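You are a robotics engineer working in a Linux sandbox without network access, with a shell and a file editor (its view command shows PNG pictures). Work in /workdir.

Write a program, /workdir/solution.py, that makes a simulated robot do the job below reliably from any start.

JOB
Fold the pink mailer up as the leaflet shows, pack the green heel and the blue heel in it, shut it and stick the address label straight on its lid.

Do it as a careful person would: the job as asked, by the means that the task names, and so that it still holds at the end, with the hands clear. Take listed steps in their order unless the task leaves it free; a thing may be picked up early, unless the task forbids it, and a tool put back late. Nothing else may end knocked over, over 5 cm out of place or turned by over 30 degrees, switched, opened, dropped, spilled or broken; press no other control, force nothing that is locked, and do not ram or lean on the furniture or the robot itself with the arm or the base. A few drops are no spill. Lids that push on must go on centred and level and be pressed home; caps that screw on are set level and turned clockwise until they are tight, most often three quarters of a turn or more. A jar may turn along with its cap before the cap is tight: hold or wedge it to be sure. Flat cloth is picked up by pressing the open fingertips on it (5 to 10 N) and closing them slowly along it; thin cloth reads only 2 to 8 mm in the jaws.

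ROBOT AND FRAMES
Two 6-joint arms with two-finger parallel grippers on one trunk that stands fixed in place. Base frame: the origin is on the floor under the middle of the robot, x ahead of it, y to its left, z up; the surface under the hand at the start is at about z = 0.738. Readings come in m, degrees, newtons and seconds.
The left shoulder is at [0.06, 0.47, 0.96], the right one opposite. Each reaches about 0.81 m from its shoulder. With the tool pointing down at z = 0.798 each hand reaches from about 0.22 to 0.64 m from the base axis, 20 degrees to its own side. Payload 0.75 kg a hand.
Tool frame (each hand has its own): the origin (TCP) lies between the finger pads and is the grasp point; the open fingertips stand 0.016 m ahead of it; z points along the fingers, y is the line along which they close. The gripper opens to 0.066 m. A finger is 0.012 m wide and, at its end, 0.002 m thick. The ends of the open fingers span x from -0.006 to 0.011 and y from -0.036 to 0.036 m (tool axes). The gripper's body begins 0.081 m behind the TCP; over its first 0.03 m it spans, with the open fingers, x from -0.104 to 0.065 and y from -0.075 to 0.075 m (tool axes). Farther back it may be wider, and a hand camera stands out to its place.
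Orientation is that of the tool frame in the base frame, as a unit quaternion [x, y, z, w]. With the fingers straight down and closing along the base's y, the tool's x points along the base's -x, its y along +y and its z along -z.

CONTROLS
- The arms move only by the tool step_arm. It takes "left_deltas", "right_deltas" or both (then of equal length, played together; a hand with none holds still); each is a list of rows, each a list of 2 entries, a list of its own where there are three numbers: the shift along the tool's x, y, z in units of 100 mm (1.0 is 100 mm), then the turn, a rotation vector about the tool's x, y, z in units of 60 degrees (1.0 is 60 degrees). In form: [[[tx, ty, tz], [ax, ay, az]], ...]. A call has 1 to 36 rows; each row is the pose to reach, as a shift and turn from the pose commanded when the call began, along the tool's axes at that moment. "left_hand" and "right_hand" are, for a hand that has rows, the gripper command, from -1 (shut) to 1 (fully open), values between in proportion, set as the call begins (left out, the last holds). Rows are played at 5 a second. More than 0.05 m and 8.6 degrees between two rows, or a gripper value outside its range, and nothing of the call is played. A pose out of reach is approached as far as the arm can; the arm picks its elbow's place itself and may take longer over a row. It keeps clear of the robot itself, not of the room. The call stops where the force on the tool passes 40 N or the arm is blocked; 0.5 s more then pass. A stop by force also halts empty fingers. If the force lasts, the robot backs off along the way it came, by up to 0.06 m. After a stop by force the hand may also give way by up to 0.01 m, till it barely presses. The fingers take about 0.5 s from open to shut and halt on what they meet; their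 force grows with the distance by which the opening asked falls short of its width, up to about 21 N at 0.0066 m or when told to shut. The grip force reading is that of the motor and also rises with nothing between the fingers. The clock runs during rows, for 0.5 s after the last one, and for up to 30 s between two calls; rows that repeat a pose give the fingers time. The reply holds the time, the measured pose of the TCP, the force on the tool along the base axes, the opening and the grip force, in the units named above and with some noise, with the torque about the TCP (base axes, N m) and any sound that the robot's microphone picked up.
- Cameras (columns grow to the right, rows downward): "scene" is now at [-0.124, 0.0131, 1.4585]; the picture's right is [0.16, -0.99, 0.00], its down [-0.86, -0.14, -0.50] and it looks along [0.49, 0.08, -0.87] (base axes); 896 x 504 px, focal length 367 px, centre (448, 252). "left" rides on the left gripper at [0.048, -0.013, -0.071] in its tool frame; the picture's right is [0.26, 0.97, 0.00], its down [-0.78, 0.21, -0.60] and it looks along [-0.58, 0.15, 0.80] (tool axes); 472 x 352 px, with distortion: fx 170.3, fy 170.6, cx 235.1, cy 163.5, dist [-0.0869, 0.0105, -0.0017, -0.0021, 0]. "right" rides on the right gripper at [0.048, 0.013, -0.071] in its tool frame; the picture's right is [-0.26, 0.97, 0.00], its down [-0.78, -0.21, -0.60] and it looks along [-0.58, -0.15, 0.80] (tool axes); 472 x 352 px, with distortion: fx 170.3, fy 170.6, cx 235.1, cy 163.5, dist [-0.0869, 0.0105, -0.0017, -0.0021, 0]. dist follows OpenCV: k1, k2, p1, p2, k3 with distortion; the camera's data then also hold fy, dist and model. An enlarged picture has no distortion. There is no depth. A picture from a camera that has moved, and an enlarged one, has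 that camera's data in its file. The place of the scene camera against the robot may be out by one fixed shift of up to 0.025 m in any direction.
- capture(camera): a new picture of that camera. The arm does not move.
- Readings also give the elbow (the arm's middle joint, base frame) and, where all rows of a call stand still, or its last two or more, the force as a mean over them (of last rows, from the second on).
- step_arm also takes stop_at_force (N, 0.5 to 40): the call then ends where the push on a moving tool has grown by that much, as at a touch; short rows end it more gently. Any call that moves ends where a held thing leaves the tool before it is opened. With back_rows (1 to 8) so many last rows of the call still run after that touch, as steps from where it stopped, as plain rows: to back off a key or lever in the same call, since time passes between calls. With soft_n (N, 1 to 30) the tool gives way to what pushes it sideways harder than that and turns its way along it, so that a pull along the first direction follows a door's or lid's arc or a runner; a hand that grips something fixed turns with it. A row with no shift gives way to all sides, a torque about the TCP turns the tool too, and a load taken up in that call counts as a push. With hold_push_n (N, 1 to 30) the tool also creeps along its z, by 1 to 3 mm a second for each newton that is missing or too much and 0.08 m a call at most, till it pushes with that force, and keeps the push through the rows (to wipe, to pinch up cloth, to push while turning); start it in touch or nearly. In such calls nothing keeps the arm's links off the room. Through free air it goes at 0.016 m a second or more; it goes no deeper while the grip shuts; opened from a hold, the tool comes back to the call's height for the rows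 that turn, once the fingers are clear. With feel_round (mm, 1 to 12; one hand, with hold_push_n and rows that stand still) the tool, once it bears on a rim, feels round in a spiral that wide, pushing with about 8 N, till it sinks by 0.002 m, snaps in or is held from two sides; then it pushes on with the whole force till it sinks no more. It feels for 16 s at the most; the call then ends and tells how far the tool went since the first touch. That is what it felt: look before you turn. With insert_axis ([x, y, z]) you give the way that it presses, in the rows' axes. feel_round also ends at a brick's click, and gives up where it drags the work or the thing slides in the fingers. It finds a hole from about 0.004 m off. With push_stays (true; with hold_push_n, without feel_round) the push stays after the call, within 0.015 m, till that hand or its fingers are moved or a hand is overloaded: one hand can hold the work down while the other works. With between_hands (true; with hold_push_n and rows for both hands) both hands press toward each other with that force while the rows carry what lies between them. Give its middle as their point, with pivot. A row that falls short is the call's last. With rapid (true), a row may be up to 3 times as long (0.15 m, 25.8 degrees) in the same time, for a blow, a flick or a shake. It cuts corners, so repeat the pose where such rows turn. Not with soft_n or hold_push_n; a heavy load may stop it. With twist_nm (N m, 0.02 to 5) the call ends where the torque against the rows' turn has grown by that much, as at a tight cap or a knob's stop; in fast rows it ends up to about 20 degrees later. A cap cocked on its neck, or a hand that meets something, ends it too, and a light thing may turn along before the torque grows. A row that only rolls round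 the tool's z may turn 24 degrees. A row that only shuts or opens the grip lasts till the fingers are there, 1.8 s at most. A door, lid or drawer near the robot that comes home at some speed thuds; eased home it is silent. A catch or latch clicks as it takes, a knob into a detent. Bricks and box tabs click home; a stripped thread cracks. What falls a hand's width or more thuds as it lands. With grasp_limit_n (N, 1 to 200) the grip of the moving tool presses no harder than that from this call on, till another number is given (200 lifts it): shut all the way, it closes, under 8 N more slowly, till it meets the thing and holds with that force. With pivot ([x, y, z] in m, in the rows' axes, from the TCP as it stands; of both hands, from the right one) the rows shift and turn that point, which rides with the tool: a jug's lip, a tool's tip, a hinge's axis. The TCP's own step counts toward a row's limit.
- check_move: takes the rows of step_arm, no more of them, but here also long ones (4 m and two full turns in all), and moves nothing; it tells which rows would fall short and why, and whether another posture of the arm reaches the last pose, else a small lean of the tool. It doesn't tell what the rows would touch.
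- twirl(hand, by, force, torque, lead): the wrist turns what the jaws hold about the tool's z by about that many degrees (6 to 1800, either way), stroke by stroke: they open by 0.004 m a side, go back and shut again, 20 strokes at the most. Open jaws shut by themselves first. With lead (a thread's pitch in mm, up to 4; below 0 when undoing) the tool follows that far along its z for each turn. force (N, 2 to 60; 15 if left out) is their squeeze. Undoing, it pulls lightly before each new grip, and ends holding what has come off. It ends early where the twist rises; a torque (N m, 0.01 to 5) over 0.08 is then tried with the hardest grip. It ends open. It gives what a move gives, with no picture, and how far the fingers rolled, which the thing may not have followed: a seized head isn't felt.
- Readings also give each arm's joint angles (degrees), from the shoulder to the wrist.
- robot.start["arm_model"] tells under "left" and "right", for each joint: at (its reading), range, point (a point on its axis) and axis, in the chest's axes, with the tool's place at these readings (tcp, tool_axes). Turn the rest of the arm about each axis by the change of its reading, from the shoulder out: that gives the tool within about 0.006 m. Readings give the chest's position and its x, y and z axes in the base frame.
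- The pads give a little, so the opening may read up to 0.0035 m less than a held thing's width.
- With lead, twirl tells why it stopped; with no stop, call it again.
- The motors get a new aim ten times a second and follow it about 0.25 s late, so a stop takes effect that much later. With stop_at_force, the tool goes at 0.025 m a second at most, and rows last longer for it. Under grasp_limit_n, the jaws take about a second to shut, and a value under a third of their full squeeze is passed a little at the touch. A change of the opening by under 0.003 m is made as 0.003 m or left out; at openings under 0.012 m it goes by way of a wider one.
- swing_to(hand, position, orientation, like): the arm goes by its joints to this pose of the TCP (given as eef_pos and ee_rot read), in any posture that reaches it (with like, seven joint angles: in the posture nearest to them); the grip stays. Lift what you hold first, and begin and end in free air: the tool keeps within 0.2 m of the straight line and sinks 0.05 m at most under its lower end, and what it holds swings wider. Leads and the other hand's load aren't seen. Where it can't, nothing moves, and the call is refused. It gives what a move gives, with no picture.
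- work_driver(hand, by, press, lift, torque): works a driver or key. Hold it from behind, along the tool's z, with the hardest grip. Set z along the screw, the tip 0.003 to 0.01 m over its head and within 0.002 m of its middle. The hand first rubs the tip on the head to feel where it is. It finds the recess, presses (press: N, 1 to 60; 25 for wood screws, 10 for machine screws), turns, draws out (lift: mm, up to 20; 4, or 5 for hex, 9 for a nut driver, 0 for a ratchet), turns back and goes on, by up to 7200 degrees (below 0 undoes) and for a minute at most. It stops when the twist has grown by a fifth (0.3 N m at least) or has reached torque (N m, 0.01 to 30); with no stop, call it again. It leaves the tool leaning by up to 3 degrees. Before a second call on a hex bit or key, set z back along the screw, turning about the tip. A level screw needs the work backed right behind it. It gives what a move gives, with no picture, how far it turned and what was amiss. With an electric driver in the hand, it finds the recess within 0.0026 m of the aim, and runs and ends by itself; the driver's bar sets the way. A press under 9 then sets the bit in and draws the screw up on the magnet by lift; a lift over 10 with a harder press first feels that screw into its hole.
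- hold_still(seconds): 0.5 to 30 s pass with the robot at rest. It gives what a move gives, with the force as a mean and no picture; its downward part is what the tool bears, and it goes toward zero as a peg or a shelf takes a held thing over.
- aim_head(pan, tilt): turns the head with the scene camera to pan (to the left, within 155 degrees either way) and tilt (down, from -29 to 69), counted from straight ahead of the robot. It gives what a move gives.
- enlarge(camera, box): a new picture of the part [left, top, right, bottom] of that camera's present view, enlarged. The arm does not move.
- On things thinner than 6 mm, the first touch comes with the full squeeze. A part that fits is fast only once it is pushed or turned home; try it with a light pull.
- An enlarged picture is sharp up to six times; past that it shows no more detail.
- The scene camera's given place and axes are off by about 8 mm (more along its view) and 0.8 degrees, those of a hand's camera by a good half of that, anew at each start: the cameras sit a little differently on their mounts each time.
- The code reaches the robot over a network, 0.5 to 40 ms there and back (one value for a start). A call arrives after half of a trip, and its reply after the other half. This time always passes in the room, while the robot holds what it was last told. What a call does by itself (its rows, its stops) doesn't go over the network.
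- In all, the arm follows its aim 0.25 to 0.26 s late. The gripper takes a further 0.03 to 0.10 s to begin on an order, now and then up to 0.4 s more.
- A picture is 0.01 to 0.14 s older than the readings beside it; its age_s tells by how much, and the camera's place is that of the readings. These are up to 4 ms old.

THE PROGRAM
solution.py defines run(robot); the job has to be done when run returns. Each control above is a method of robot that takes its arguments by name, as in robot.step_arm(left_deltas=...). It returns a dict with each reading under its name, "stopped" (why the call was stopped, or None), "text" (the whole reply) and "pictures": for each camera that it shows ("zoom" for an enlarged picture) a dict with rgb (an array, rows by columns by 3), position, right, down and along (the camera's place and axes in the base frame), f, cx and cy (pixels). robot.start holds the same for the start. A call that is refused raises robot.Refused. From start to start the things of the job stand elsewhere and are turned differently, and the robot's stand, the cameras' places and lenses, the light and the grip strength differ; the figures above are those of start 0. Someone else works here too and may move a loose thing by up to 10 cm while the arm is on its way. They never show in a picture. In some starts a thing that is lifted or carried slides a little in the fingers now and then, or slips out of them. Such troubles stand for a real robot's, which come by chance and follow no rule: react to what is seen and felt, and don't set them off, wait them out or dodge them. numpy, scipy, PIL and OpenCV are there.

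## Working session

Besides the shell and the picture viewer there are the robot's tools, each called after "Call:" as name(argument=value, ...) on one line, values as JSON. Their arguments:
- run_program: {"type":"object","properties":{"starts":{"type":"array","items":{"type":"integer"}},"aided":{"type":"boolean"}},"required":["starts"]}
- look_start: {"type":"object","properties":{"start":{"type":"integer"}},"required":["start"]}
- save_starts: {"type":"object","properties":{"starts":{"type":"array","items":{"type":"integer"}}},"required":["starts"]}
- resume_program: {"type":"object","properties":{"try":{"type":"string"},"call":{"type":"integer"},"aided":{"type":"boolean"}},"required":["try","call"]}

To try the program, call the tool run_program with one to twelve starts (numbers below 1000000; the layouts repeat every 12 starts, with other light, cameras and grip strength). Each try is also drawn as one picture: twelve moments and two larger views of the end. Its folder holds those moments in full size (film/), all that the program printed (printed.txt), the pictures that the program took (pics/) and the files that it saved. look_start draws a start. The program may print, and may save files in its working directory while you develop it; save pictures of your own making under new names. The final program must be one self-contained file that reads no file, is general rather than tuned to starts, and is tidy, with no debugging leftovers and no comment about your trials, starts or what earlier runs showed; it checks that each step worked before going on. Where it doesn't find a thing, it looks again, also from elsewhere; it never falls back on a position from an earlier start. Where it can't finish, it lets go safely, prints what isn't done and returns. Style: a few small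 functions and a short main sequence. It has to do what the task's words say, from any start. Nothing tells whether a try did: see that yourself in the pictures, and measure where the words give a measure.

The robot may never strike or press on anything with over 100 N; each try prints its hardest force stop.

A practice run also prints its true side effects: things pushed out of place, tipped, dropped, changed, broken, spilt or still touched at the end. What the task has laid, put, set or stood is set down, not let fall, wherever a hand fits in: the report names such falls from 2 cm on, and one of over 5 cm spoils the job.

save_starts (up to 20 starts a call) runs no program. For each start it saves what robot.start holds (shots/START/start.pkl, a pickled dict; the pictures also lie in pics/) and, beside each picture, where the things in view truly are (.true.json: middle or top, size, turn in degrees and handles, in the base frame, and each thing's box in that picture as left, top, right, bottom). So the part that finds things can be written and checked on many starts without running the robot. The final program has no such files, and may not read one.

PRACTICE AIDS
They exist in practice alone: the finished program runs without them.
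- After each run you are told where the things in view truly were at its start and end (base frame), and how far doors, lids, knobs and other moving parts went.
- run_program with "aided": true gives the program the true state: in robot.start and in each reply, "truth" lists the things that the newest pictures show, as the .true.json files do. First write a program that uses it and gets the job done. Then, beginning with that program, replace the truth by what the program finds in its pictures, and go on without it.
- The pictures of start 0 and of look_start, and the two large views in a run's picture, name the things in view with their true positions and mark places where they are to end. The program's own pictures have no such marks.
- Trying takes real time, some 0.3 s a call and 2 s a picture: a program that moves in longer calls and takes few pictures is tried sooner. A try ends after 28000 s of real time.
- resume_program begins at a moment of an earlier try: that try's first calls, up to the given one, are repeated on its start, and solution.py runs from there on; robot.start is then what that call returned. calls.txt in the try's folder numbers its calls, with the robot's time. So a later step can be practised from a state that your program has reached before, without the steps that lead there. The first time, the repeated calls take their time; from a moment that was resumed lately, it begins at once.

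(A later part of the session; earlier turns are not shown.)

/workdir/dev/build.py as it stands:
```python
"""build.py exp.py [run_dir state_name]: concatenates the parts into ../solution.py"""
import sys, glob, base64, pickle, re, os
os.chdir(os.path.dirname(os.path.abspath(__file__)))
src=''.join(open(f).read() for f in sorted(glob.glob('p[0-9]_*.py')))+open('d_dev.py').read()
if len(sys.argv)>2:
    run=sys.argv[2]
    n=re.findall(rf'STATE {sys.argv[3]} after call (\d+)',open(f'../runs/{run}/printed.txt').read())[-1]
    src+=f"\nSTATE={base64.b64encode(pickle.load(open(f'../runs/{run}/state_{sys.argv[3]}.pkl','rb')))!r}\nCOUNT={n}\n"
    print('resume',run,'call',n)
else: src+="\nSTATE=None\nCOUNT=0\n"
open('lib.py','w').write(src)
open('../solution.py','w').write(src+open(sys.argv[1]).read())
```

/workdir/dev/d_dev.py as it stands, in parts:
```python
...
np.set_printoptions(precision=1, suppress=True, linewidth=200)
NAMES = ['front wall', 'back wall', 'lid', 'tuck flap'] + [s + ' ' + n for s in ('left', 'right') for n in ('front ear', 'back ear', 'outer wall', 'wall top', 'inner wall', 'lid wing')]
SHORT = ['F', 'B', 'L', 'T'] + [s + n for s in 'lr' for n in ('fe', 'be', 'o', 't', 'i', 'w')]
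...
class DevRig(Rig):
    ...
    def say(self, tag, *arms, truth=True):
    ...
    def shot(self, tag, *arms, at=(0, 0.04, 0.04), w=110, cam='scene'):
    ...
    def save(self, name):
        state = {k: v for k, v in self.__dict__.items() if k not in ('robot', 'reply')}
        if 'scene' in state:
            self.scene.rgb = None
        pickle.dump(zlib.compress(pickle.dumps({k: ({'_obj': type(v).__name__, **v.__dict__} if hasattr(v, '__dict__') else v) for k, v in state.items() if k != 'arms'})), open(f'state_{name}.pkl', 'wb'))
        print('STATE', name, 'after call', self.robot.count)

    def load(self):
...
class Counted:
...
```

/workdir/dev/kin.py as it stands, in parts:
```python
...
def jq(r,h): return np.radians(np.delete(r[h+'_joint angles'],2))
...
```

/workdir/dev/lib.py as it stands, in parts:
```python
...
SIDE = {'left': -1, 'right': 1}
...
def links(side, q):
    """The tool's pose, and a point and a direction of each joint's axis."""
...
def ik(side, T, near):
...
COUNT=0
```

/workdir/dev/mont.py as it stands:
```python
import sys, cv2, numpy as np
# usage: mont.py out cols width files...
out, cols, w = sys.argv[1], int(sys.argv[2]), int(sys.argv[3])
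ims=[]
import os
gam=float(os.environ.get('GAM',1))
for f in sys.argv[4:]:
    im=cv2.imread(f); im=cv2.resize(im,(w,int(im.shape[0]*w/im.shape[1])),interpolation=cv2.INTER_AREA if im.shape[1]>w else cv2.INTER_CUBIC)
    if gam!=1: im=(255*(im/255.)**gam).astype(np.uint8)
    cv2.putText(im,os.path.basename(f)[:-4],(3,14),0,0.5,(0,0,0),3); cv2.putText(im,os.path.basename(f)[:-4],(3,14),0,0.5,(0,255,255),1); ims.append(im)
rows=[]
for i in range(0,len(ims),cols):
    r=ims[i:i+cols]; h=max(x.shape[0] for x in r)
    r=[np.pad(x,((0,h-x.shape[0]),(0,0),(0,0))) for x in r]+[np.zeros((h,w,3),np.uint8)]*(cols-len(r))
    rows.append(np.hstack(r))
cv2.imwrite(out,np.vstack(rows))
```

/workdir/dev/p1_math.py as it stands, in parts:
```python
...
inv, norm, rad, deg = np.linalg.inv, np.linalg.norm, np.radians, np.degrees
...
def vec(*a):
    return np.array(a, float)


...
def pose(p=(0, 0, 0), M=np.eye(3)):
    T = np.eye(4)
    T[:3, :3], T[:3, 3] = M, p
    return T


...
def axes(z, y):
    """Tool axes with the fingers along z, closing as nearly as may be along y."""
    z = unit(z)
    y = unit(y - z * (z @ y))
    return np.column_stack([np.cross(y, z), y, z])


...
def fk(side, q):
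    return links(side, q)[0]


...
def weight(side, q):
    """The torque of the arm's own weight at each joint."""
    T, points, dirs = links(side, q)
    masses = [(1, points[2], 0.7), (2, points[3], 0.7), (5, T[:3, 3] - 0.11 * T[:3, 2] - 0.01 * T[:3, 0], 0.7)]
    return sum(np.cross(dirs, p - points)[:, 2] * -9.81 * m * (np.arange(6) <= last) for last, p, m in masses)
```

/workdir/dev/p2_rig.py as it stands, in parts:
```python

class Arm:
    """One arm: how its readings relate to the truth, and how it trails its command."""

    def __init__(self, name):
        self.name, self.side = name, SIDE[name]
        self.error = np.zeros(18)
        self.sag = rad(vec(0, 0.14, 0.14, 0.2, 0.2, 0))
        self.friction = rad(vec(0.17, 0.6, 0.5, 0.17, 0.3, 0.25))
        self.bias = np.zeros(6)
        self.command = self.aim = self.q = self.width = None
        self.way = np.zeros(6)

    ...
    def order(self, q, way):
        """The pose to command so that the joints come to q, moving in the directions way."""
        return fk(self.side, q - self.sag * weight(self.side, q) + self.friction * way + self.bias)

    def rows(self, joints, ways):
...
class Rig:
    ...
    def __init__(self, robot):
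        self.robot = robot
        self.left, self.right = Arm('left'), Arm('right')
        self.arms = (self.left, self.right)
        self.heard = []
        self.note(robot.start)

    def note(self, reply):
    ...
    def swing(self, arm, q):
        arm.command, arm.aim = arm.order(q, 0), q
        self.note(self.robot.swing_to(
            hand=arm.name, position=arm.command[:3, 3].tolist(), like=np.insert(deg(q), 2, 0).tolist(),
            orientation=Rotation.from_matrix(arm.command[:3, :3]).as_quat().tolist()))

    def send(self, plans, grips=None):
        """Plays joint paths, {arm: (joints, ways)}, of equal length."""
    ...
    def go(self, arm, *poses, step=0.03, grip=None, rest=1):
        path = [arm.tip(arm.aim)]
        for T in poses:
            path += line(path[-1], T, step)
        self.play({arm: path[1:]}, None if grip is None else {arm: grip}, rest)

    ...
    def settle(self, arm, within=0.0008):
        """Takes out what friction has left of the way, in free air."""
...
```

Call:
run_program(starts=[3], aided=true)

```text
start 3: the program ran to its end; ended at 70 s after 42 calls; force stops 0; side effects: none; picture: runs/005_start3/film.png
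truly, at the start (base frame, m): pink mailer middle [0.337, 0.037, 0.745], turned -104.0 degrees; green heel middle [0.36, 0.385, 0.753], turned -7.0 degrees; pink mailer inside top [0.341, 0.036, 0.747], turned -104.0 degrees; blue heel middle [0.531, 0.244, 0.753], turned 15.0 degrees; address label middle [0.428, -0.192, 0.819], turned -121.0 degrees; pink mailer right outer wall middle [0.308, -0.078, 0.745], turned to -0.0 degrees (shut 90.0, open 0.0); pink mailer right back ear middle [0.391, -0.089, 0.745], turned to 0.0 degrees (shut 90.0, open 0.0); pink mailer right wall top middle [0.3, -0.111, 0.745], turned to 0.0 degrees (shut 90.0, open 0.0); pink mailer back wall middle [0.419, 0.016, 0.745], turned to -0.0 degrees (shut 90.0, open 0.0); pink mailer right inner wall middle [0.292, -0.143, 0.745], turned to 0.0 degrees (shut 90.0, open 0.0); pink mailer right front ear middle [0.23, -0.048, 0.745], turned to -0.0 degrees (shut 90.0, open 0.0); pink mailer right lid wing middle [0.476, -0.101, 0.745], turned to 0.0 degrees (shut 90.0, open 0.0); pink mailer front wall middle [0.256, 0.058, 0.745], turned to 0.0 degrees (shut 90.0, open 0.0); pink mailer lid middle [0.5, -0.004, 0.745], turned to -0.0 degrees (shut 90.0, open 0.0); label feeder middle [0.469, -0.217, 0.781], turned -121.0 degrees; pink mailer left back ear middle [0.445, 0.122, 0.745], turned to 0.0 degrees (shut 90.0, open 0.0)
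truly, at the end (base frame, m): pink mailer middle [0.337, 0.037, 0.745], turned -104.0 degrees; green heel middle [0.36, 0.385, 0.753], turned -7.0 degrees; pink mailer inside top [0.341, 0.036, 0.747], turned -104.0 degrees; blue heel middle [0.531, 0.244, 0.753], turned 15.0 degrees; address label middle [0.428, -0.192, 0.819], turned -121.0 degrees; medium bare heel middle [0.266, -0.399, 0.753], turned 70.0 degrees; large bare heel middle [0.371, -0.399, 0.755], turned -75.0 degrees; long divider middle [0.381, -0.474, 0.761], turned 0.0 degrees; long divider middle [0.382, -0.504, 0.761], turned 0.0 degrees; short divider middle [0.382, -0.534, 0.761], turned 0.0 degrees; divider rack middle [0.382, -0.519, 0.751], turned -90.0 degrees; short divider middle [0.382, -0.564, 0.761], turned 0.0 degrees; small bare heel middle [0.476, -0.399, 0.752], turned -120.0 degrees; pink mailer left inner wall middle [0.383, 0.217, 0.745], turned to 0.0 degrees (shut 90.0, open 0.0); label feeder middle [0.469, -0.217, 0.781], turned -121.0 degrees; pink mailer left wall top middle [0.375, 0.185, 0.745], turned to 0.0 degrees (shut 90.0, open 0.0)
truly, parts that move: pink mailer right outer wall turns from 90 (shut) to 0 (open) degrees: -0 at the start, -0 to -0 on the way, -0 at the end; pink mailer right back ear turns from 90 (shut) to 0 (open) degrees: 0 at the start, 0 to 0 on the way, 0 at the end; pink mailer right wall top turns from 90 (shut) to 0 (open) degrees: 0 at the start, 0 to 0 on the way, 0 at the end; pink mailer back wall turns from 90 (shut) to 0 (open) degrees: -0 at the start, -0 to -0 on the way, -0 at the end; pink mailer right inner wall turns from 90 (shut) to 0 (open) degrees: 0 at the start, 0 to 0 on the way, 0 at the end; pink mailer right front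 ear turns from 90 (shut) to 0 (open) degrees: -0 at the start, -0 to -0 on the way, -0 at the end; pink mailer right lid wing turns from 90 (shut) to 0 (open) degrees: 0 at the start, 0 to 0 on the way, 0 at the end; pink mailer front wall turns from 90 (shut) to 0 (open) degrees: 0 at the start, 0 to 0 on the way, 0 at the end
left 0.99 [ 0.8 -0.9  2.6] [-0.02, -0.39, 0.14, 0.07, -0.45, -0.01] [ 1.  1. -1.  1. -1. -1.] [ 0.   6.8  4.  -0.1  0.2  0. ]
left 0.95 [ 1.3 -0.1  3.9] [-0.04, -0.32, -0.25, -0.05, 0.06, -0.06] [-1.  1. -1.  1.  1.  1.] [ 0.   8.9  4.1 -0.3 -0.   0. ]
left 0.94 [ 0.7  0.3 -4.8] [0.03, 0.73, -0.21, -0.22, -0.23, 0.46] [-1. -1.  1.  1. -1. -1.] [ 0.   6.4  3.4 -0.3  0.  -0. ]
left 0.96 [-0.   0.2  4.1] [0.04, -0.85, 0.7, -0.14, -0.45, -0.27] [ 1.  1. -1.  1.  1.  1.] [ 0.   9.4  4.1 -0.1 -0.   0. ]
left 0.99 [ 0.1  0.3 -5.6] [-0.07, 0.77, -0.09, 0.16, -0.03, -0.13] [ 1. -1.  1.  1. -1.  1.] [ 0.   7.5  3.6 -0.3 -0.   0. ]
left 1.0 [ 0.5 -0.8  4.1] [0.01, -0.35, -0.14, -0.03, 0.02, 0.2] [ 1.  1. -1. -1.  1.  1.] [ 0.   9.5  4.1  0.1 -0.  -0. ]
left 0.99 [ 0.4 -0.2 -3.6] [-0.1, 0.74, -0.43, -0.45, 0.29, 0.35] [-1. -1.  1.  1.  1. -1.] [ 0.   5.8  2.9 -0.2 -0.3  0. ]
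left 0.98 [ 1.  -0.5  3.5] [0.0, -0.19, -0.39, -0.08, 0.24, 0.23] [ 1.  1. -1. -1.  1.  1.] [ 0.   8.9  3.9 -0.3 -0.1  0. ]
left 0.99 [ 0.1 -0.8  4.6] [0.13, -0.62, 0.28, -0.24, -0.34, 0.35] [ 1.  1. -1. -1.  1.  1.] [0.  9.3 4.1 0.  0.  0. ]
right 1.0 [1.5 1.2 3.2] [0.06, -0.17, -0.3, 0.01, -0.1, 0.1] [ 1.  1. -1.  1. -1.  1.] [ 0.   8.   3.7 -0.4 -0.1 -0. ]
right 0.93 [1.1 2.8 6.1] [-0.04, -0.61, -0.03, 0.19, -0.45, -0.12] [ 1.  1. -1. -1. -1. -1.] [ 0.   9.9  4.2  0.2  0.  -0. ]
right 0.97 [0.3 1.  5.1] [-0.03, -0.94, 0.83, 0.14, -0.67, -0.04] [-1.  1. -1.  1.  1. -1.] [ 0.  10.   4.2  0.1  0.1 -0. ]
right 0.99 [-0.5  0.3 -6.4] [0.03, 0.78, -0.13, 0.13, -0.04, -0.22] [-1. -1.  1.  1. -1. -1.] [ 0.   7.1  3.9  0.   0.3 -0. ]
right 0.99 [0.9 0.5 4.9] [-0.03, -0.38, -0.22, -0.0, 0.17, -0.15] [-1.  1. -1.  1.  1.  1.] [ 0.   9.3  4.2 -0.1  0.1  0. ]
right 0.99 [0.6 1.4 5. ] [0.09, -0.33, -0.33, -0.19, 0.2, 0.13] [ 1.  1. -1. -1.  1.  1.] [ 0.   9.4  4.1  0.1  0.1 -0. ]
right 1.0 [-1.1  0.7 -8. ] [0.12, 1.05, -0.4, 0.05, 0.11, 0.09] [ 1. -1. -1.  1.  1.  1.] [ 0.   9.3  4.1  0.1  0.  -0. ]
right 1.0 [0.8 0.6 4.2] [-0.01, -0.44, 0.0, -0.12, -0.15, 0.16] [ 1.  1. -1.  0.  1.  1.] [ 0.   9.5  4.1  0.2 -0.  -0. ]
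right 0.99 [1.6 0.6 3.6] [-0.02, -0.36, -0.05, -0.0, -0.25, -0.19] [-1.  1. -1.  1.  1. -1.] [ 0.   9.2  4.1 -0.4  0.   0. ]
1.23665452003479 0.2995062301909803 [ 1.6 -1.4 -0. ]
[ 0.4  0.  -0.2 -0.9 -1.4 -0.2] [-2.8 -0.1 -1.2] [-2.1  0.5  6. ]
[-0.  -0.   0.3 -0.6  0.6 -3.1] [2.8 0.1 1.2] [-6.6 -4.5 13.8]
STATE cal after call 42
```

```bash
cd /workdir; cat runs/$(ls runs | tail -1)/printed.txt | cut -c1-200
```

```text
left 0.99 [ 0.8 -0.9  2.6] [-0.02, -0.39, 0.14, 0.07, -0.45, -0.01] [ 1.  1. -1.  1. -1. -1.] [ 0.   6.8  4.  -0.1  0.2  0. ]
left 0.95 [ 1.3 -0.1  3.9] [-0.04, -0.32, -0.25, -0.05, 0.06, -0.06] [-1.  1. -1.  1.  1.  1.] [ 0.   8.9  4.1 -0.3 -0.   0. ]
left 0.94 [ 0.7  0.3 -4.8] [0.03, 0.73, -0.21, -0.22, -0.23, 0.46] [-1. -1.  1.  1. -1. -1.] [ 0.   6.4  3.4 -0.3  0.  -0. ]
left 0.96 [-0.   0.2  4.1] [0.04, -0.85, 0.7, -0.14, -0.45, -0.27] [ 1.  1. -1.  1.  1.  1.] [ 0.   9.4  4.1 -0.1 -0.   0. ]
left 0.99 [ 0.1  0.3 -5.6] [-0.07, 0.77, -0.09, 0.16, -0.03, -0.13] [ 1. -1.  1.  1. -1.  1.] [ 0.   7.5  3.6 -0.3 -0.   0. ]
left 1.0 [ 0.5 -0.8  4.1] [0.01, -0.35, -0.14, -0.03, 0.02, 0.2] [ 1.  1. -1. -1.  1.  1.] [ 0.   9.5  4.1  0.1 -0.  -0. ]
left 0.99 [ 0.4 -0.2 -3.6] [-0.1, 0.74, -0.43, -0.45, 0.29, 0.35] [-1. -1.  1.  1.  1. -1.] [ 0.   5.8  2.9 -0.2 -0.3  0. ]
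left 0.98 [ 1.  -0.5  3.5] [0.0, -0.19, -0.39, -0.08, 0.24, 0.23] [ 1.  1. -1. -1.  1.  1.] [ 0.   8.9  3.9 -0.3 -0.1  0. ]
left 0.99 [ 0.1 -0.8  4.6] [0.13, -0.62, 0.28, -0.24, -0.34, 0.35] [ 1.  1. -1. -1.  1.  1.] [0.  9.3 4.1 0.  0.  0. ]
right 1.0 [1.5 1.2 3.2] [0.06, -0.17, -0.3, 0.01, -0.1, 0.1] [ 1.  1. -1.  1. -1.  1.] [ 0.   8.   3.7 -0.4 -0.1 -0. ]
right 0.93 [1.1 2.8 6.1] [-0.04, -0.61, -0.03, 0.19, -0.45, -0.12] [ 1.  1. -1. -1. -1. -1.] [ 0.   9.9  4.2  0.2  0.  -0. ]
right 0.97 [0.3 1.  5.1] [-0.03, -0.94, 0.83, 0.14, -0.67, -0.04] [-1.  1. -1.  1.  1. -1.] [ 0.  10.   4.2  0.1  0.1 -0. ]
right 0.99 [-0.5  0.3 -6.4] [0.03, 0.78, -0.13, 0.13, -0.04, -0.22] [-1. -1.  1.  1. -1. -1.] [ 0.   7.1  3.9  0.   0.3 -0. ]
right 0.99 [0.9 0.5 4.9] [-0.03, -0.38, -0.22, -0.0, 0.17, -0.15] [-1.  1. -1.  1.  1.  1.] [ 0.   9.3  4.2 -0.1  0.1  0. ]
right 0.99 [0.6 1.4 5. ] [0.09, -0.33, -0.33, -0.19, 0.2, 0.13] [ 1.  1. -1. -1.  1.  1.] [ 0.   9.4  4.1  0.1  0.1 -0. ]
right 1.0 [-1.1  0.7 -8. ] [0.12, 1.05, -0.4, 0.05, 0.11, 0.09] [ 1. -1. -1.  1.  1.  1.] [ 0.   9.3  4.1  0.1  0.  -0. ]
right 1.0 [0.8 0.6 4.2] [-0.01, -0.44, 0.0, -0.12, -0.15, 0.16] [ 1.  1. -1.  0.  1.  1.] [ 0.   9.5  4.1  0.2 -0.  -0. ]
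right 0.99 [1.6 0.6 3.6] [-0.02, -0.36, -0.05, -0.0, -0.25, -0.19] [-1.  1. -1.  1.  1. -1.] [ 0.   9.2  4.1 -0.4  0.   0. ]
1.23665452003479 0.2995062301909803 [ 1.6 -1.4 -0. ]
[ 0.4  0.  -0.2 -0.9 -1.4 -0.2] [-2.8 -0.1 -1.2] [-2.1  0.5  6. ]
[-0.  -0.   0.3 -0.6  0.6 -3.1] [2.8 0.1 1.2] [-6.6 -4.5 13.8]
STATE cal after call 42
```

```bash
cd /workdir/dev; cat > e2.py <<'EOF'

def run(robot):
    rig = DevRig(Counted(robot, COUNT)); rig.load()
    np.set_printoptions(precision=2)
    a = rig.left
    a.sag *= 0; a.friction *= 0
    for p, z in [((0.33, 0.40, 0.86), (0, 0, -1)), ((0.33, 0.04, 0.86), (0.2, -0.5, -0.8))]:
        rig.go(a, pose(p, axes(vec(*z), vec(0, 1, 0))))
        q0 = a.aim.copy()
        print('pose', deg(q0), weight(a.side, q0))
        for d in [-4, 4, 0, -0.3, -0.6, -0.9, -0.3, 0.3, 0.9, 1.5, 2.1, 2.7, 3, 3.3]:
            q = q0 + rad(d) * vec(1, 1, -1, 1, 1, 1)
            out = []
            for k in range(3 if abs(d) == 4 else 1):
                rig.send({a: ([(a.aim + q) / 2, q], [np.zeros(6)] * 2)}); a.aim = q
                print(d, deg(a.q - q), deg(a.q - q0), a.force)
EOF
python3 build.py e2.py 005_start3 cal
```

```text
resume 005_start3 call 42
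```

Call:
resume_program(try="005_start3", call=42, aided=true)

```text
start 3: the program ran to its end; ended at 109 s after 38 calls; force stops 0; side effects: none; picture: runs/006_start3/film.png
truly, at the start (base frame, m): pink mailer middle [0.337, 0.037, 0.745], turned -104.0 degrees; green heel middle [0.36, 0.385, 0.753], turned -7.0 degrees; pink mailer inside top [0.341, 0.036, 0.747], turned -104.0 degrees; blue heel middle [0.531, 0.244, 0.753], turned 15.0 degrees; address label middle [0.428, -0.192, 0.819], turned -121.0 degrees; pink mailer right outer wall middle [0.308, -0.078, 0.745], turned to -0.0 degrees (shut 90.0, open 0.0); pink mailer right back ear middle [0.391, -0.089, 0.745], turned to 0.0 degrees (shut 90.0, open 0.0); pink mailer right wall top middle [0.3, -0.111, 0.745], turned to 0.0 degrees (shut 90.0, open 0.0); pink mailer back wall middle [0.419, 0.016, 0.745], turned to -0.0 degrees (shut 90.0, open 0.0); pink mailer right inner wall middle [0.292, -0.143, 0.745], turned to 0.0 degrees (shut 90.0, open 0.0); pink mailer right front ear middle [0.23, -0.048, 0.745], turned to -0.0 degrees (shut 90.0, open 0.0); pink mailer right lid wing middle [0.476, -0.101, 0.745], turned to 0.0 degrees (shut 90.0, open 0.0); pink mailer front wall middle [0.256, 0.058, 0.745], turned to 0.0 degrees (shut 90.0, open 0.0); pink mailer lid middle [0.5, -0.004, 0.745], turned to -0.0 degrees (shut 90.0, open 0.0); label feeder middle [0.469, -0.217, 0.781], turned -121.0 degrees; pink mailer left back ear middle [0.445, 0.122, 0.745], turned to 0.0 degrees (shut 90.0, open 0.0)
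truly, at the end (base frame, m): pink mailer middle [0.337, 0.037, 0.745], turned -104.0 degrees; green heel middle [0.36, 0.385, 0.753], turned -7.0 degrees; pink mailer inside top [0.341, 0.036, 0.747], turned -104.0 degrees; blue heel middle [0.531, 0.244, 0.753], turned 15.0 degrees; address label middle [0.428, -0.192, 0.819], turned -121.0 degrees; pink mailer front wall middle [0.256, 0.058, 0.745], turned to 0.0 degrees (shut 90.0, open 0.0); pink mailer right front ear middle [0.23, -0.048, 0.745], turned to -0.0 degrees (shut 90.0, open 0.0); pink mailer right outer wall middle [0.308, -0.078, 0.745], turned to -0.0 degrees (shut 90.0, open 0.0); pink mailer back wall middle [0.419, 0.016, 0.745], turned to -0.0 degrees (shut 90.0, open 0.0); pink mailer left front ear middle [0.284, 0.163, 0.745], turned to -0.0 degrees (shut 90.0, open 0.0); pink mailer left outer wall middle [0.367, 0.152, 0.745], turned to -0.0 degrees (shut 90.0, open 0.0); pink mailer right wall top middle [0.3, -0.111, 0.745], turned to 0.0 degrees (shut 90.0, open 0.0); pink mailer right back ear middle [0.391, -0.089, 0.745], turned to 0.0 degrees (shut 90.0, open 0.0); pink mailer left back ear middle [0.445, 0.122, 0.745], turned to 0.0 degrees (shut 90.0, open 0.0); pink mailer right inner wall middle [0.292, -0.143, 0.745], turned to 0.0 degrees (shut 90.0, open 0.0); pink mailer left wall top middle [0.375, 0.185, 0.745], turned to 0.0 degrees (shut 90.0, open 0.0)
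truly, parts that move: pink mailer right outer wall turns from 90 (shut) to 0 (open) degrees: -0 at the start, -0 to -0 on the way, -0 at the end; pink mailer right back ear turns from 90 (shut) to 0 (open) degrees: 0 at the start, 0 to 0 on the way, 0 at the end; pink mailer right wall top turns from 90 (shut) to 0 (open) degrees: 0 at the start, 0 to 0 on the way, 0 at the end; pink mailer back wall turns from 90 (shut) to 0 (open) degrees: -0 at the start, -0 to -0 on the way, -0 at the end; pink mailer right inner wall turns from 90 (shut) to 0 (open) degrees: 0 at the start, 0 to 0 on the way, 0 at the end; pink mailer right front ear turns from 90 (shut) to 0 (open) degrees: -0 at the start, -0 to -0 on the way, -0 at the end; pink mailer right lid wing turns from 90 (shut) to 0 (open) degrees: 0 at the start, 0 to 0 on the way, 0 at the end; pink mailer front wall turns from 90 (shut) to 0 (open) degrees: 0 at the start, 0 to 0 on the way, 0 at the end
2 -3.2]
0.3 [-0.29  0.51  0.99 -0.05 -0.64 -0.42] [ 0.01  0.81  0.69  0.25 -0.34 -0.12] [-1.   1.5 -2.2]
0.9 [-0.37 -0.03  0.97 -0.1  -0.44 -0.37] [0.53 0.87 0.07 0.8  0.46 0.53] [-5.1  2.1 -0.3]
1.5 [-0.36 -0.1   0.97 -0.03 -0.42 -0.41] [ 1.14  1.4  -0.53  1.47  1.08  1.09] [-5.1  2.1 -0.4]
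2.1 [-0.25 -0.01  0.75 -0.05 -0.19 -0.52] [ 1.85  2.09 -1.35  2.05  1.91  1.58] [-4.8  2.3  0. ]
2.7 [-0.24 -0.01  1.01 -0.06 -0.49 -0.17] [ 2.46  2.69 -1.69  2.64  2.21  2.53] [-4.7  1.  -1.5]
3 [-0.25  0.13  0.78  0.12 -0.23 -0.45] [ 2.75  3.13 -2.22  3.12  2.77  2.55] [-4.7  1.5 -0.6]
3.3 [ 0.02  0.03  0.87 -0.16 -0.3   0.04] [ 3.32  3.33 -2.43  3.14  3.    3.34] [-5.1  1.1  0. ]
pose [ 53.31  19.12 108.49  24.05  22.34  30.85] [ 0.    6.82  3.63 -0.03  0.32  0.03]
-4 [ 0.16  2.19 -0.19  0.42  0.45  0.14] [-3.84 -1.81  3.81 -3.58 -3.55 -3.86] [ 4.3 -5.7 -1.5]
-4 [ 0.09  2.15 -0.03  0.56  0.28 -0.2 ] [-3.91 -1.85  3.97 -3.44 -3.72 -4.2 ] [ 4.4 -5.1 -2.4]
-4 [ 0.09  2.15 -0.03  0.56  0.28 -0.2 ] [-3.91 -1.85  3.97 -3.44 -3.72 -4.2 ] [ 3.8 -4.5 -2.6]
4 [-0.29  0.07  1.13 -0.05 -0.35 -0.54] [ 3.71  4.07 -2.87  3.95  3.65  3.46] [-3.6  4.6  0.8]
4 [-0.11  0.23  0.95 -0.22 -0.2   0.05] [ 3.89  4.23 -3.05  3.78  3.8   4.05] [-2.3  5.   0.7]
4 [-0.11  0.23  0.95 -0.22 -0.2   0.05] [ 3.89  4.23 -3.05  3.78  3.8   4.05] [-2.5  5.   0.3]
0 [ 0.19  2.24  0.03  0.52  0.13 -0.23] [ 0.19  2.24  0.03  0.52  0.13 -0.23] [ 3.1 -5.4 -1.2]
-0.3 [-0.01  2.33 -0.03  0.95  0.24 -0.92] [-0.31  2.03  0.27  0.65 -0.06 -1.22] [ 3.5 -5.8 -2.1]
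-0.6 [ 0.1   2.25  0.06  0.62 -0.01 -0.38] [-0.5   1.65  0.66  0.02 -0.61 -0.98] [ 4.  -4.8 -2.2]
-0.9 [ 0.21  2.24  0.07  0.22 -0.02  0.03] [-0.69  1.34  0.97 -0.68 -0.92 -0.87] [ 4.  -5.2 -2.3]
-0.3 [-0.12  1.68  0.62 -0.02 -0.2  -0.06] [-0.42  1.38  0.92 -0.32 -0.5  -0.36] [ 1.  1. -2.]
0.3 [-0.    1.03  0.88 -0.83 -0.2   0.73] [ 0.3   1.33  0.58 -0.53  0.1   1.03] [-1.8  3.3 -0.6]
0.9 [-0.1   0.42  0.84 -0.79 -0.11  0.5 ] [ 0.8   1.32 -0.06  0.11  0.79  1.4 ] [-3.2  4.2  0.3]
1.5 [-0.04  0.11  0.93 -0.45 -0.21  0.12] [ 1.46  1.61 -0.57  1.05  1.29  1.62] [-4.1  4.7  1. ]
2.1 [-0.02  0.07  1.11 -0.22 -0.43 -0.02] [ 2.08  2.17 -0.99  1.88  1.67  2.08] [-3.3  4.   0.8]
2.7 [-0.    0.19  0.95 -0.58 -0.35  0.77] [ 2.7   2.89 -1.75  2.12  2.35  3.47] [-3.2  4.9 -0.2]
3 [-0.25  0.17  1.07  0.44 -0.42 -0.66] [ 2.75  3.17 -1.93  3.44  2.58  2.34] [-3.   4.7  0.9]
3.3 [-0.05  0.12  0.89 -0.71 -0.16  0.61] [ 3.25  3.42 -2.41  2.59  3.14  3.91] [-3.6  4.6  0.5]
```

```bash
cd /workdir; cat runs/$(ls runs | tail -1)/printed.txt | cut -c1-200
```

```text
pose [ 13.53  -2.04 130.36   1.09  53.34  14.21] [0.   4.3  3.28 0.01 0.05 0.  ]
-4 [ 0.44  1.73 -0.41  0.2   0.46  0.36] [-3.56 -2.27  3.59 -3.8  -3.54 -3.64] [ 5.7 -1.6 -0.7]
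-4 [ 0.22  1.6  -0.15  0.17  0.22  0.17] [-3.78 -2.4   3.85 -3.83 -3.78 -3.83] [ 5.5 -1.  -0.9]
-4 [ 0.22  1.6  -0.15  0.17  0.22  0.17] [-3.78 -2.4   3.85 -3.83 -3.78 -3.83] [ 4.8 -1.7 -0.4]
4 [-0.16 -0.26  1.1  -0.34 -0.49 -0.31] [ 3.84  3.74 -2.9   3.66  3.51  3.69] [-4.1  2.  -0.6]
4 [ 0.08 -0.11  0.94 -0.27 -0.39  0.01] [ 4.08  3.89 -3.06  3.73  3.61  4.01] [-4.3  1.2 -0.2]
4 [ 0.08 -0.11  0.94 -0.27 -0.39  0.01] [ 4.08  3.89 -3.06  3.73  3.61  4.01] [-4.6  1.5 -0.5]
0 [ 0.4   1.68 -0.26  0.03  0.37  0.42] [ 0.4   1.68 -0.26  0.03  0.37  0.42] [ 5.3 -1.8 -1. ]
-0.3 [ 0.25  1.55 -0.08  0.13  0.07  0.5 ] [-0.05  1.25  0.22 -0.17 -0.23  0.2 ] [ 5.2 -2.4 -2.1]
-0.6 [ 0.18  1.73 -0.24 -0.09  0.21  0.29] [-0.42  1.13  0.36 -0.69 -0.39 -0.31] [ 4.6 -0.9  0.2]
-0.9 [ 0.07  1.78 -0.29  0.29  0.37  0.24] [-0.83  0.88  0.61 -0.61 -0.53 -0.66] [ 5.5 -1.3 -2.1]
-0.3 [-0.05  1.06  0.41 -0.25 -0.1  -0.03] [-0.35  0.76  0.71 -0.55 -0.4  -0.33] [-0.1  1.2 -3.2]
0.3 [-0.29  0.51  0.99 -0.05 -0.64 -0.42] [ 0.01  0.81  0.69  0.25 -0.34 -0.12] [-1.   1.5 -2.2]
0.9 [-0.37 -0.03  0.97 -0.1  -0.44 -0.37] [0.53 0.87 0.07 0.8  0.46 0.53] [-5.1  2.1 -0.3]
1.5 [-0.36 -0.1   0.97 -0.03 -0.42 -0.41] [ 1.14  1.4  -0.53  1.47  1.08  1.09] [-5.1  2.1 -0.4]
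2.1 [-0.25 -0.01  0.75 -0.05 -0.19 -0.52] [ 1.85  2.09 -1.35  2.05  1.91  1.58] [-4.8  2.3  0. ]
2.7 [-0.24 -0.01  1.01 -0.06 -0.49 -0.17] [ 2.46  2.69 -1.69  2.64  2.21  2.53] [-4.7  1.  -1.5]
3 [-0.25  0.13  0.78  0.12 -0.23 -0.45] [ 2.75  3.13 -2.22  3.12  2.77  2.55] [-4.7  1.5 -0.6]
3.3 [ 0.02  0.03  0.87 -0.16 -0.3   0.04] [ 3.32  3.33 -2.43  3.14  3.    3.34] [-5.1  1.1  0. ]
pose [ 53.31  19.12 108.49  24.05  22.34  30.85] [ 0.    6.82  3.63 -0.03  0.32  0.03]
-4 [ 0.16  2.19 -0.19  0.42  0.45  0.14] [-3.84 -1.81  3.81 -3.58 -3.55 -3.86] [ 4.3 -5.7 -1.5]
-4 [ 0.09  2.15 -0.03  0.56  0.28 -0.2 ] [-3.91 -1.85  3.97 -3.44 -3.72 -4.2 ] [ 4.4 -5.1 -2.4]
-4 [ 0.09  2.15 -0.03  0.56  0.28 -0.2 ] [-3.91 -1.85  3.97 -3.44 -3.72 -4.2 ] [ 3.8 -4.5 -2.6]
4 [-0.29  0.07  1.13 -0.05 -0.35 -0.54] [ 3.71  4.07 -2.87  3.95  3.65  3.46] [-3.6  4.6  0.8]
4 [-0.11  0.23  0.95 -0.22 -0.2   0.05] [ 3.89  4.23 -3.05  3.78  3.8   4.05] [-2.3  5.   0.7]
4 [-0.11  0.23  0.95 -0.22 -0.2   0.05] [ 3.89  4.23 -3.05  3.78  3.8   4.05] [-2.5  5.   0.3]
0 [ 0.19  2.24  0.03  0.52  0.13 -0.23] [ 0.19  2.24  0.03  0.52  0.13 -0.23] [ 3.1 -5.4 -1.2]
-0.3 [-0.01  2.33 -0.03  0.95  0.24 -0.92] [-0.31  2.03  0.27  0.65 -0.06 -1.22] [ 3.5 -5.8 -2.1]
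-0.6 [ 0.1   2.25  0.06  0.62 -0.01 -0.38] [-0.5   1.65  0.66  0.02 -0.61 -0.98] [ 4.  -4.8 -2.2]
-0.9 [ 0.21  2.24  0.07  0.22 -0.02  0.03] [-0.69  1.34  0.97 -0.68 -0.92 -0.87] [ 4.  -5.2 -2.3]
-0.3 [-0.12  1.68  0.62 -0.02 -0.2  -0.06] [-0.42  1.38  0.92 -0.32 -0.5  -0.36] [ 1.  1. -2.]
0.3 [-0.    1.03  0.88 -0.83 -0.2   0.73] [ 0.3   1.33  0.58 -0.53  0.1   1.03] [-1.8  3.3 -0.6]
0.9 [-0.1   0.42  0.84 -0.79 -0.11  0.5 ] [ 0.8   1.32 -0.06  0.11  0.79  1.4 ] [-3.2  4.2  0.3]
1.5 [-0.04  0.11  0.93 -0.45 -0.21  0.12] [ 1.46  1.61 -0.57  1.05  1.29  1.62] [-4.1  4.7  1. ]
2.1 [-0.02  0.07  1.11 -0.22 -0.43 -0.02] [ 2.08  2.17 -0.99  1.88  1.67  2.08] [-3.3  4.   0.8]
2.7 [-0.    0.19  0.95 -0.58 -0.35  0.77] [ 2.7   2.89 -1.75  2.12  2.35  3.47] [-3.2  4.9 -0.2]
3 [-0.25  0.17  1.07  0.44 -0.42 -0.66] [ 2.75  3.17 -1.93  3.44  2.58  2.34] [-3.   4.7  0.9]
3.3 [-0.05  0.12  0.89 -0.71 -0.16  0.61] [ 3.25  3.42 -2.41  2.59  3.14  3.91] [-3.6  4.6  0.5]
```

```bash
cd /workdir/dev; python3 - <<'EOF'
s=open('p2_rig.py').read()
s=s.replace("""        self.sag = rad(vec(0, 0.14, 0.14, 0.2, 0.2, 0))
        self.friction = rad(vec(0.17, 0.6, 0.5, 0.17, 0.3, 0.25))
""","""        self.servo = SERVO.copy()
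""")
s=s.replace("""        return fk(self.side, q - self.sag * weight(self.side, q) + self.friction * way + self.bias)
""","""        return fk(self.side, q - (self.servo * self.loads(q, way)).sum(0) + self.bias)

    def loads(self, q, way):
        torque = weight(self.side, q)
        return np.array([np.ones(6), torque, -way, -way * abs(torque)])
""")
s=s.replace("arm.order(q, 0), q","arm.order(q, np.zeros(6)), q")
s=s.replace("""

class Arm:""","""

# How far each joint rests off its command: fixed sag, sag per load, friction, friction per load.
SERVO = rad([[0, 0.2, 0, 0, 0, 0], [0, 0.14, 0.12, 0.2, 0.2, 0], [0.17, 0.7, 0.4, 0.2, 0.25, 0.2], [0, 0.047, 0.04, 0, 0, 0]])


class Arm:""",1)
open('p2_rig.py','w').write(s)
s=open('d_dev.py').read()
s=s.replace("        print('STATE', name, 'after call', self.robot.count)","        _print('STATE', name, 'after call', self.robot.count)")
s=s.replace("NAMES = [","""_print = print


def print(*a):
    with open('log.txt', 'a') as f:
        _print(*a, file=f)


NAMES = [""",1)
s=s.replace("        self.arms = (self.left, self.right)\n","        self.arms = (self.left, self.right)\n        for a in self.arms:\n            a.servo = getattr(a, 'servo', SERVO.copy())\n")
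s+='''

def at(rig, p, point, close, finger=0, width=0.0):
    """Tip pose in box mm; finger = +-1 puts that finger's tip at p."""
    M = axes(vec(*point), vec(*close))
    return rig.box @ pose(vec(*p) / 1000 - finger * width / 2 * M[:, 1], M)


def sd(a): return np.sin(rad(a))
def cd(a): return np.cos(rad(a))
'''
open('d_dev.py','w').write(s)
EOF
cat > show.sh <<'EOF'
#!/bin/bash
# show.sh [cols] [width] [glob]: log and montage of the newest run
cd /workdir; d=runs/$(ls -t runs | head -1); echo $d; cut -c1-230 $d/log.txt 2>/dev/null; grep -A12 Traceback $d/printed.txt | tail -4
ls $d/s[0-9]*.jpg >/dev/null 2>&1 && python3 dev/mont.py pics/m.png ${1:-4} ${2:-420} $(ls $d/${3:-s[0-9]*}.jpg)
EOF
chmod +x show.sh
cat > e3.py <<'EOF'

def run(robot):
    rig = DevRig(Counted(robot, COUNT)); rig.load()
    L, R = rig.arms
    hold = lambda z: at(rig, (20, 0, z), (0.5, 0, -1), (-1, 0, 0))
    rig.go(L, hold(60), hold(10), grip=0); rig.settle(L); rig.say('above', L)
    rig.go(L, hold(-10), step=0.004); rig.shot('hold', L, at=(80,0,30))
    e = 35
    sp = lambda x, z, e=e: at(rig, (x, 0, z), (-cd(e), 0, -sd(e)), (-1, 0, 0), -1, 0.066)
    rig.go(R, sp(235, 80), sp(230, 8), grip=0.066); rig.settle(R); rig.say('above', R)
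    rig.go(R, sp(226, -1), step=0.003); rig.say('down', R)
    rig.go(R, sp(214, -1), step=0.003); rig.shot('edge', R, at=(150,0,30), w=70)
    rig.go(R, sp(206, -1), step=0.003); rig.shot('push', R, at=(150,0,30), w=70)
    for z in (4, 10, 25):
        rig.go(R, sp(204, z), step=0.003); rig.shot(f'up{z}', R, at=(150,0,30), w=70)
    rig.save('a')
EOF
python3 build.py e3.py 005_start3 cal
```

```text
resume 005_start3 call 42
```

Call:
resume_program(try="005_start3", call=42, aided=true)

```text
start 3: the program crashed; ended at 80 s after 7 calls; force stops 0; side effects: sp box is still touched; picture: runs/007_start3/film.png
truly, at the start (base frame, m): pink mailer middle [0.337, 0.037, 0.745], turned -104.0 degrees; green heel middle [0.36, 0.385, 0.753], turned -7.0 degrees; pink mailer inside top [0.341, 0.036, 0.747], turned -104.0 degrees; blue heel middle [0.531, 0.244, 0.753], turned 15.0 degrees; address label middle [0.428, -0.192, 0.819], turned -121.0 degrees; pink mailer right outer wall middle [0.308, -0.078, 0.745], turned to -0.0 degrees (shut 90.0, open 0.0); pink mailer right back ear middle [0.391, -0.089, 0.745], turned to 0.0 degrees (shut 90.0, open 0.0); pink mailer right wall top middle [0.3, -0.111, 0.745], turned to 0.0 degrees (shut 90.0, open 0.0); pink mailer back wall middle [0.419, 0.016, 0.745], turned to -0.0 degrees (shut 90.0, open 0.0); pink mailer right inner wall middle [0.292, -0.143, 0.745], turned to 0.0 degrees (shut 90.0, open 0.0); pink mailer right front ear middle [0.23, -0.048, 0.745], turned to -0.0 degrees (shut 90.0, open 0.0); pink mailer right lid wing middle [0.476, -0.101, 0.745], turned to 0.0 degrees (shut 90.0, open 0.0); pink mailer front wall middle [0.256, 0.058, 0.745], turned to 0.0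 degrees (shut 90.0, open 0.0); pink mailer lid middle [0.5, -0.004, 0.745], turned to -0.0 degrees (shut 90.0, open 0.0); label feeder middle [0.469, -0.217, 0.781], turned -121.0 degrees; pink mailer left back ear middle [0.445, 0.122, 0.745], turned to 0.0 degrees (shut 90.0, open 0.0)
truly, at the end (base frame, m): pink mailer middle [0.341, 0.032, 0.745], turned -104.0 degrees; green heel middle [0.36, 0.385, 0.753], turned -7.0 degrees; pink mailer inside top [0.345, 0.031, 0.747], turned -104.0 degrees; address label middle [0.428, -0.192, 0.819], turned -121.0 degrees; pink mailer back wall middle [0.423, 0.011, 0.745], turned to 0.0 degrees (shut 90.0, open 0.0); pink mailer front wall middle [0.259, 0.052, 0.745], turned to 0.0 degrees (shut 90.0, open 0.0); pink mailer right outer wall middle [0.312, -0.084, 0.745], turned to 0.0 degrees (shut 90.0, open 0.0); pink mailer right back ear middle [0.395, -0.094, 0.745], turned to 0.0 degrees (shut 90.0, open 0.0); pink mailer right front ear middle [0.234, -0.054, 0.745], turned to 0.0 degrees (shut 90.0, open 0.0); pink mailer left outer wall middle [0.37, 0.147, 0.745], turned to 0.0 degrees (shut 90.0, open 0.0); pink mailer right wall top middle [0.304, -0.117, 0.745], turned to -0.0 degrees (shut 90.0, open 0.0); pink mailer left back ear middle [0.448, 0.117, 0.745], turned to 0.0 degrees (shut 90.0, open 0.0); pink mailer left front ear middle [0.287, 0.157, 0.745], turned to 0.0 degrees (shut 90.0, open 0.0); pink mailer lid middle [0.503, -0.009, 0.745], turned to -0.0 degrees (shut 90.0, open 0.0); pink mailer left wall top middle [0.378, 0.18, 0.745], turned to -0.0 degrees (shut 90.0, open 0.0); pink mailer right inner wall middle [0.296, -0.149, 0.745], turned to -0.0 degrees (shut 90.0, open 0.0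)
truly, parts that move: pink mailer right outer wall turns from 90 (shut) to 0 (open) degrees: -0 at the start, -0 to -0 on the way, 0 at the end; pink mailer right back ear turns from 90 (shut) to 0 (open) degrees: 0 at the start, 0 to 0 on the way, 0 at the end; pink mailer right wall top turns from 90 (shut) to 0 (open) degrees: 0 at the start, 0 to 0 on the way, -0 at the end; pink mailer back wall turns from 90 (shut) to 0 (open) degrees: -0 at the start, -0 to -0 on the way, 0 at the end; pink mailer right inner wall turns from 90 (shut) to 0 (open) degrees: 0 at the start, 0 to 0 on the way, -0 at the end; pink mailer right front ear turns from 90 (shut) to 0 (open) degrees: -0 at the start, -0 to -0 on the way, 0 at the end; pink mailer right lid wing turns from 90 (shut) to 0 (open) degrees: 0 at the start, 0 to 0 on the way, 0 at the end; pink mailer front wall turns from 90 (shut) to 0 (open) degrees: 0 at the start, 0 to 0 on the way, 0 at the end
Traceback (most recent call last):
  File "solution.py", line 476, in run
    rig.go(L, hold(-10), step=0.004); rig.shot('hold', L, at=(80,0,30))
                                      ~~~~~~~~^^^^^^^^^^^^^^^^^^^^^^^^^
  File "solution.py", line 419, in shot
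    v = self.picture('scene', (u[0] - w, u[1] - w * 9 / 16, u[0] + w, u[1] + w * 9 / 16))
  File "solution.py", line 270, in picture
    reply = self.robot.enlarge(camera=camera, box=[int(b) for b in box])
  File "solution.py", line 455, in call
    return f(**kw)
Refused: 24917289 is not a number from 0 to 896
```

```bash
/workdir/dev/show.sh 3 500
```

```text
runs/007_start3
above | l at [18.8 -2.6  9.2] miss [-1.2 -2.6 -0.8] F [ 0.9  2.  -3.2] w0.0 |  box [0.337, 0.037, 0.745] -104.0 t0
    v = self.picture('scene', (u[0] - w, u[1] - w * 9 / 16, u[0] + w, u[1] + w * 9 / 16))
  File "solution.py", line 270, in picture
    reply = self.robot.enlarge(camera=camera, box=[int(b) for b in box])
  File "solution.py", line 455, in call
```

View /workdir/pics/m.png

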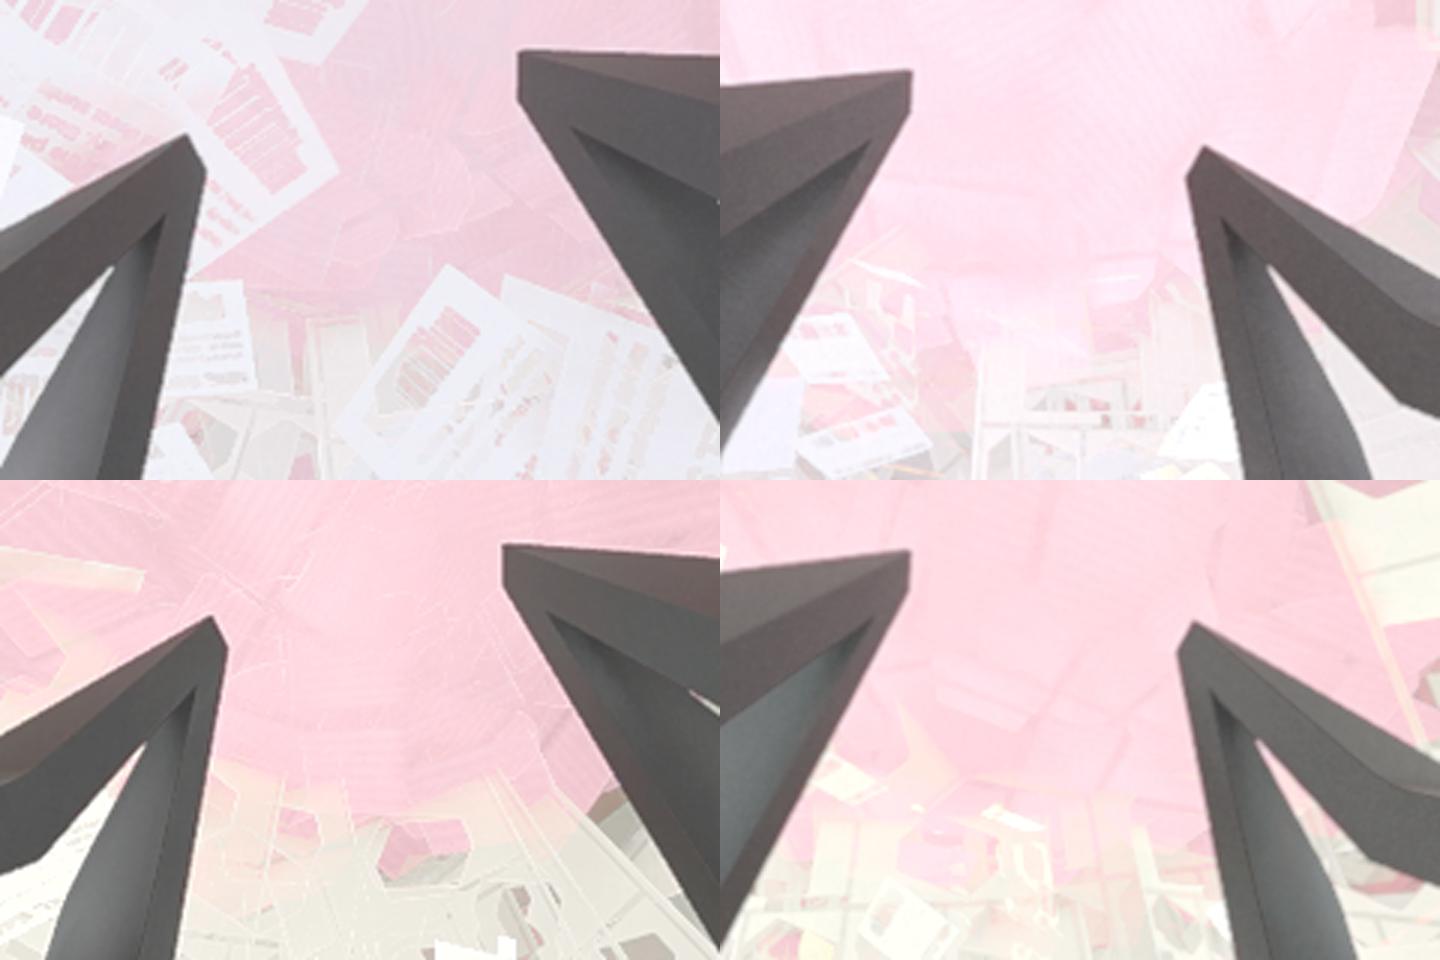

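```bash
cd /workdir/dev; cat > kfit.py <<'EOF'
from lib import *
from lib import _print
import kin
np.set_printoptions(precision=2)
for run,h in [('004_start3','left'),('004_start16','left'),('004_start16','right')]:
    tr,log,pics=pickle.load(open(f'../runs/{run}/cal.pkl','rb')); s=SIDE[h]
    E=[];Tq=[];G=[]
    for hh,path,r in log:
        if hh!=h: continue
        if 'out of reach' in r['text']: break
        q=kin.jq(r,h); qc=ik(s,path[-1],q); T,P,D=links(s,q)
        F=vec(*r.get(h+'_mean force',r[h+'_ft_force']))
        Tq.append(np.cross(D,T[:3,3]-P)@F+D@vec(*r[h+'_moment'])); E.append(q-qc); G.append(weight(s,q))
    E,Tq,G=map(np.array,(E,Tq,G))
    _print(run,h,len(E))
    for j in range(6):
        X=np.column_stack([Tq[:,j],G[:,j]])[:,:1 if j in(0,5) else 2]; c=np.linalg.lstsq(X,deg(E[:,j]),rcond=None)[0]
        _print(' ',j,'deg/Nm',c,'tq sd',Tq[:,j].std().round(2),'res',(deg(E[:,j])-X@c).std().round(2))
EOF
python3 kfit.py
```

```text
004_start3 left 43
  0 deg/Nm [0.01] tq sd 0.37 res 0.15
  1 deg/Nm [-0.35  0.17] tq sd 0.66 res 0.91
  2 deg/Nm [0.26 0.06] tq sd 1.85 res 0.24
  3 deg/Nm [-0.64  1.23] tq sd 0.15 res 0.28
  4 deg/Nm [-0.11 -0.04] tq sd 1.19 res 0.26
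  5 deg/Nm [4.44] tq sd 0.02 res 0.37
004_start16 left 43
  0 deg/Nm [0.2] tq sd 0.39 res 0.18
  1 deg/Nm [-0.25  0.12] tq sd 0.6 res 0.97
  2 deg/Nm [0.34 0.08] tq sd 1.63 res 0.45
  3 deg/Nm [0.13 0.99] tq sd 0.16 res 0.22
  4 deg/Nm [-0.29  0.46] tq sd 1.1 res 0.37
  5 deg/Nm [-0.49] tq sd 0.02 res 0.34
004_start16 right 43
  0 deg/Nm [0.02] tq sd 0.72 res 0.2
  1 deg/Nm [-0.59  0.17] tq sd 0.84 res 0.91
  2 deg/Nm [0.22 0.05] tq sd 1.95 res 0.37
  3 deg/Nm [-0.42  1.15] tq sd 0.18 res 0.22
  4 deg/Nm [-0.11  0.85] tq sd 1.62 res 0.29
  5 deg/Nm [0.69] tq sd 0.03 res 0.32
```

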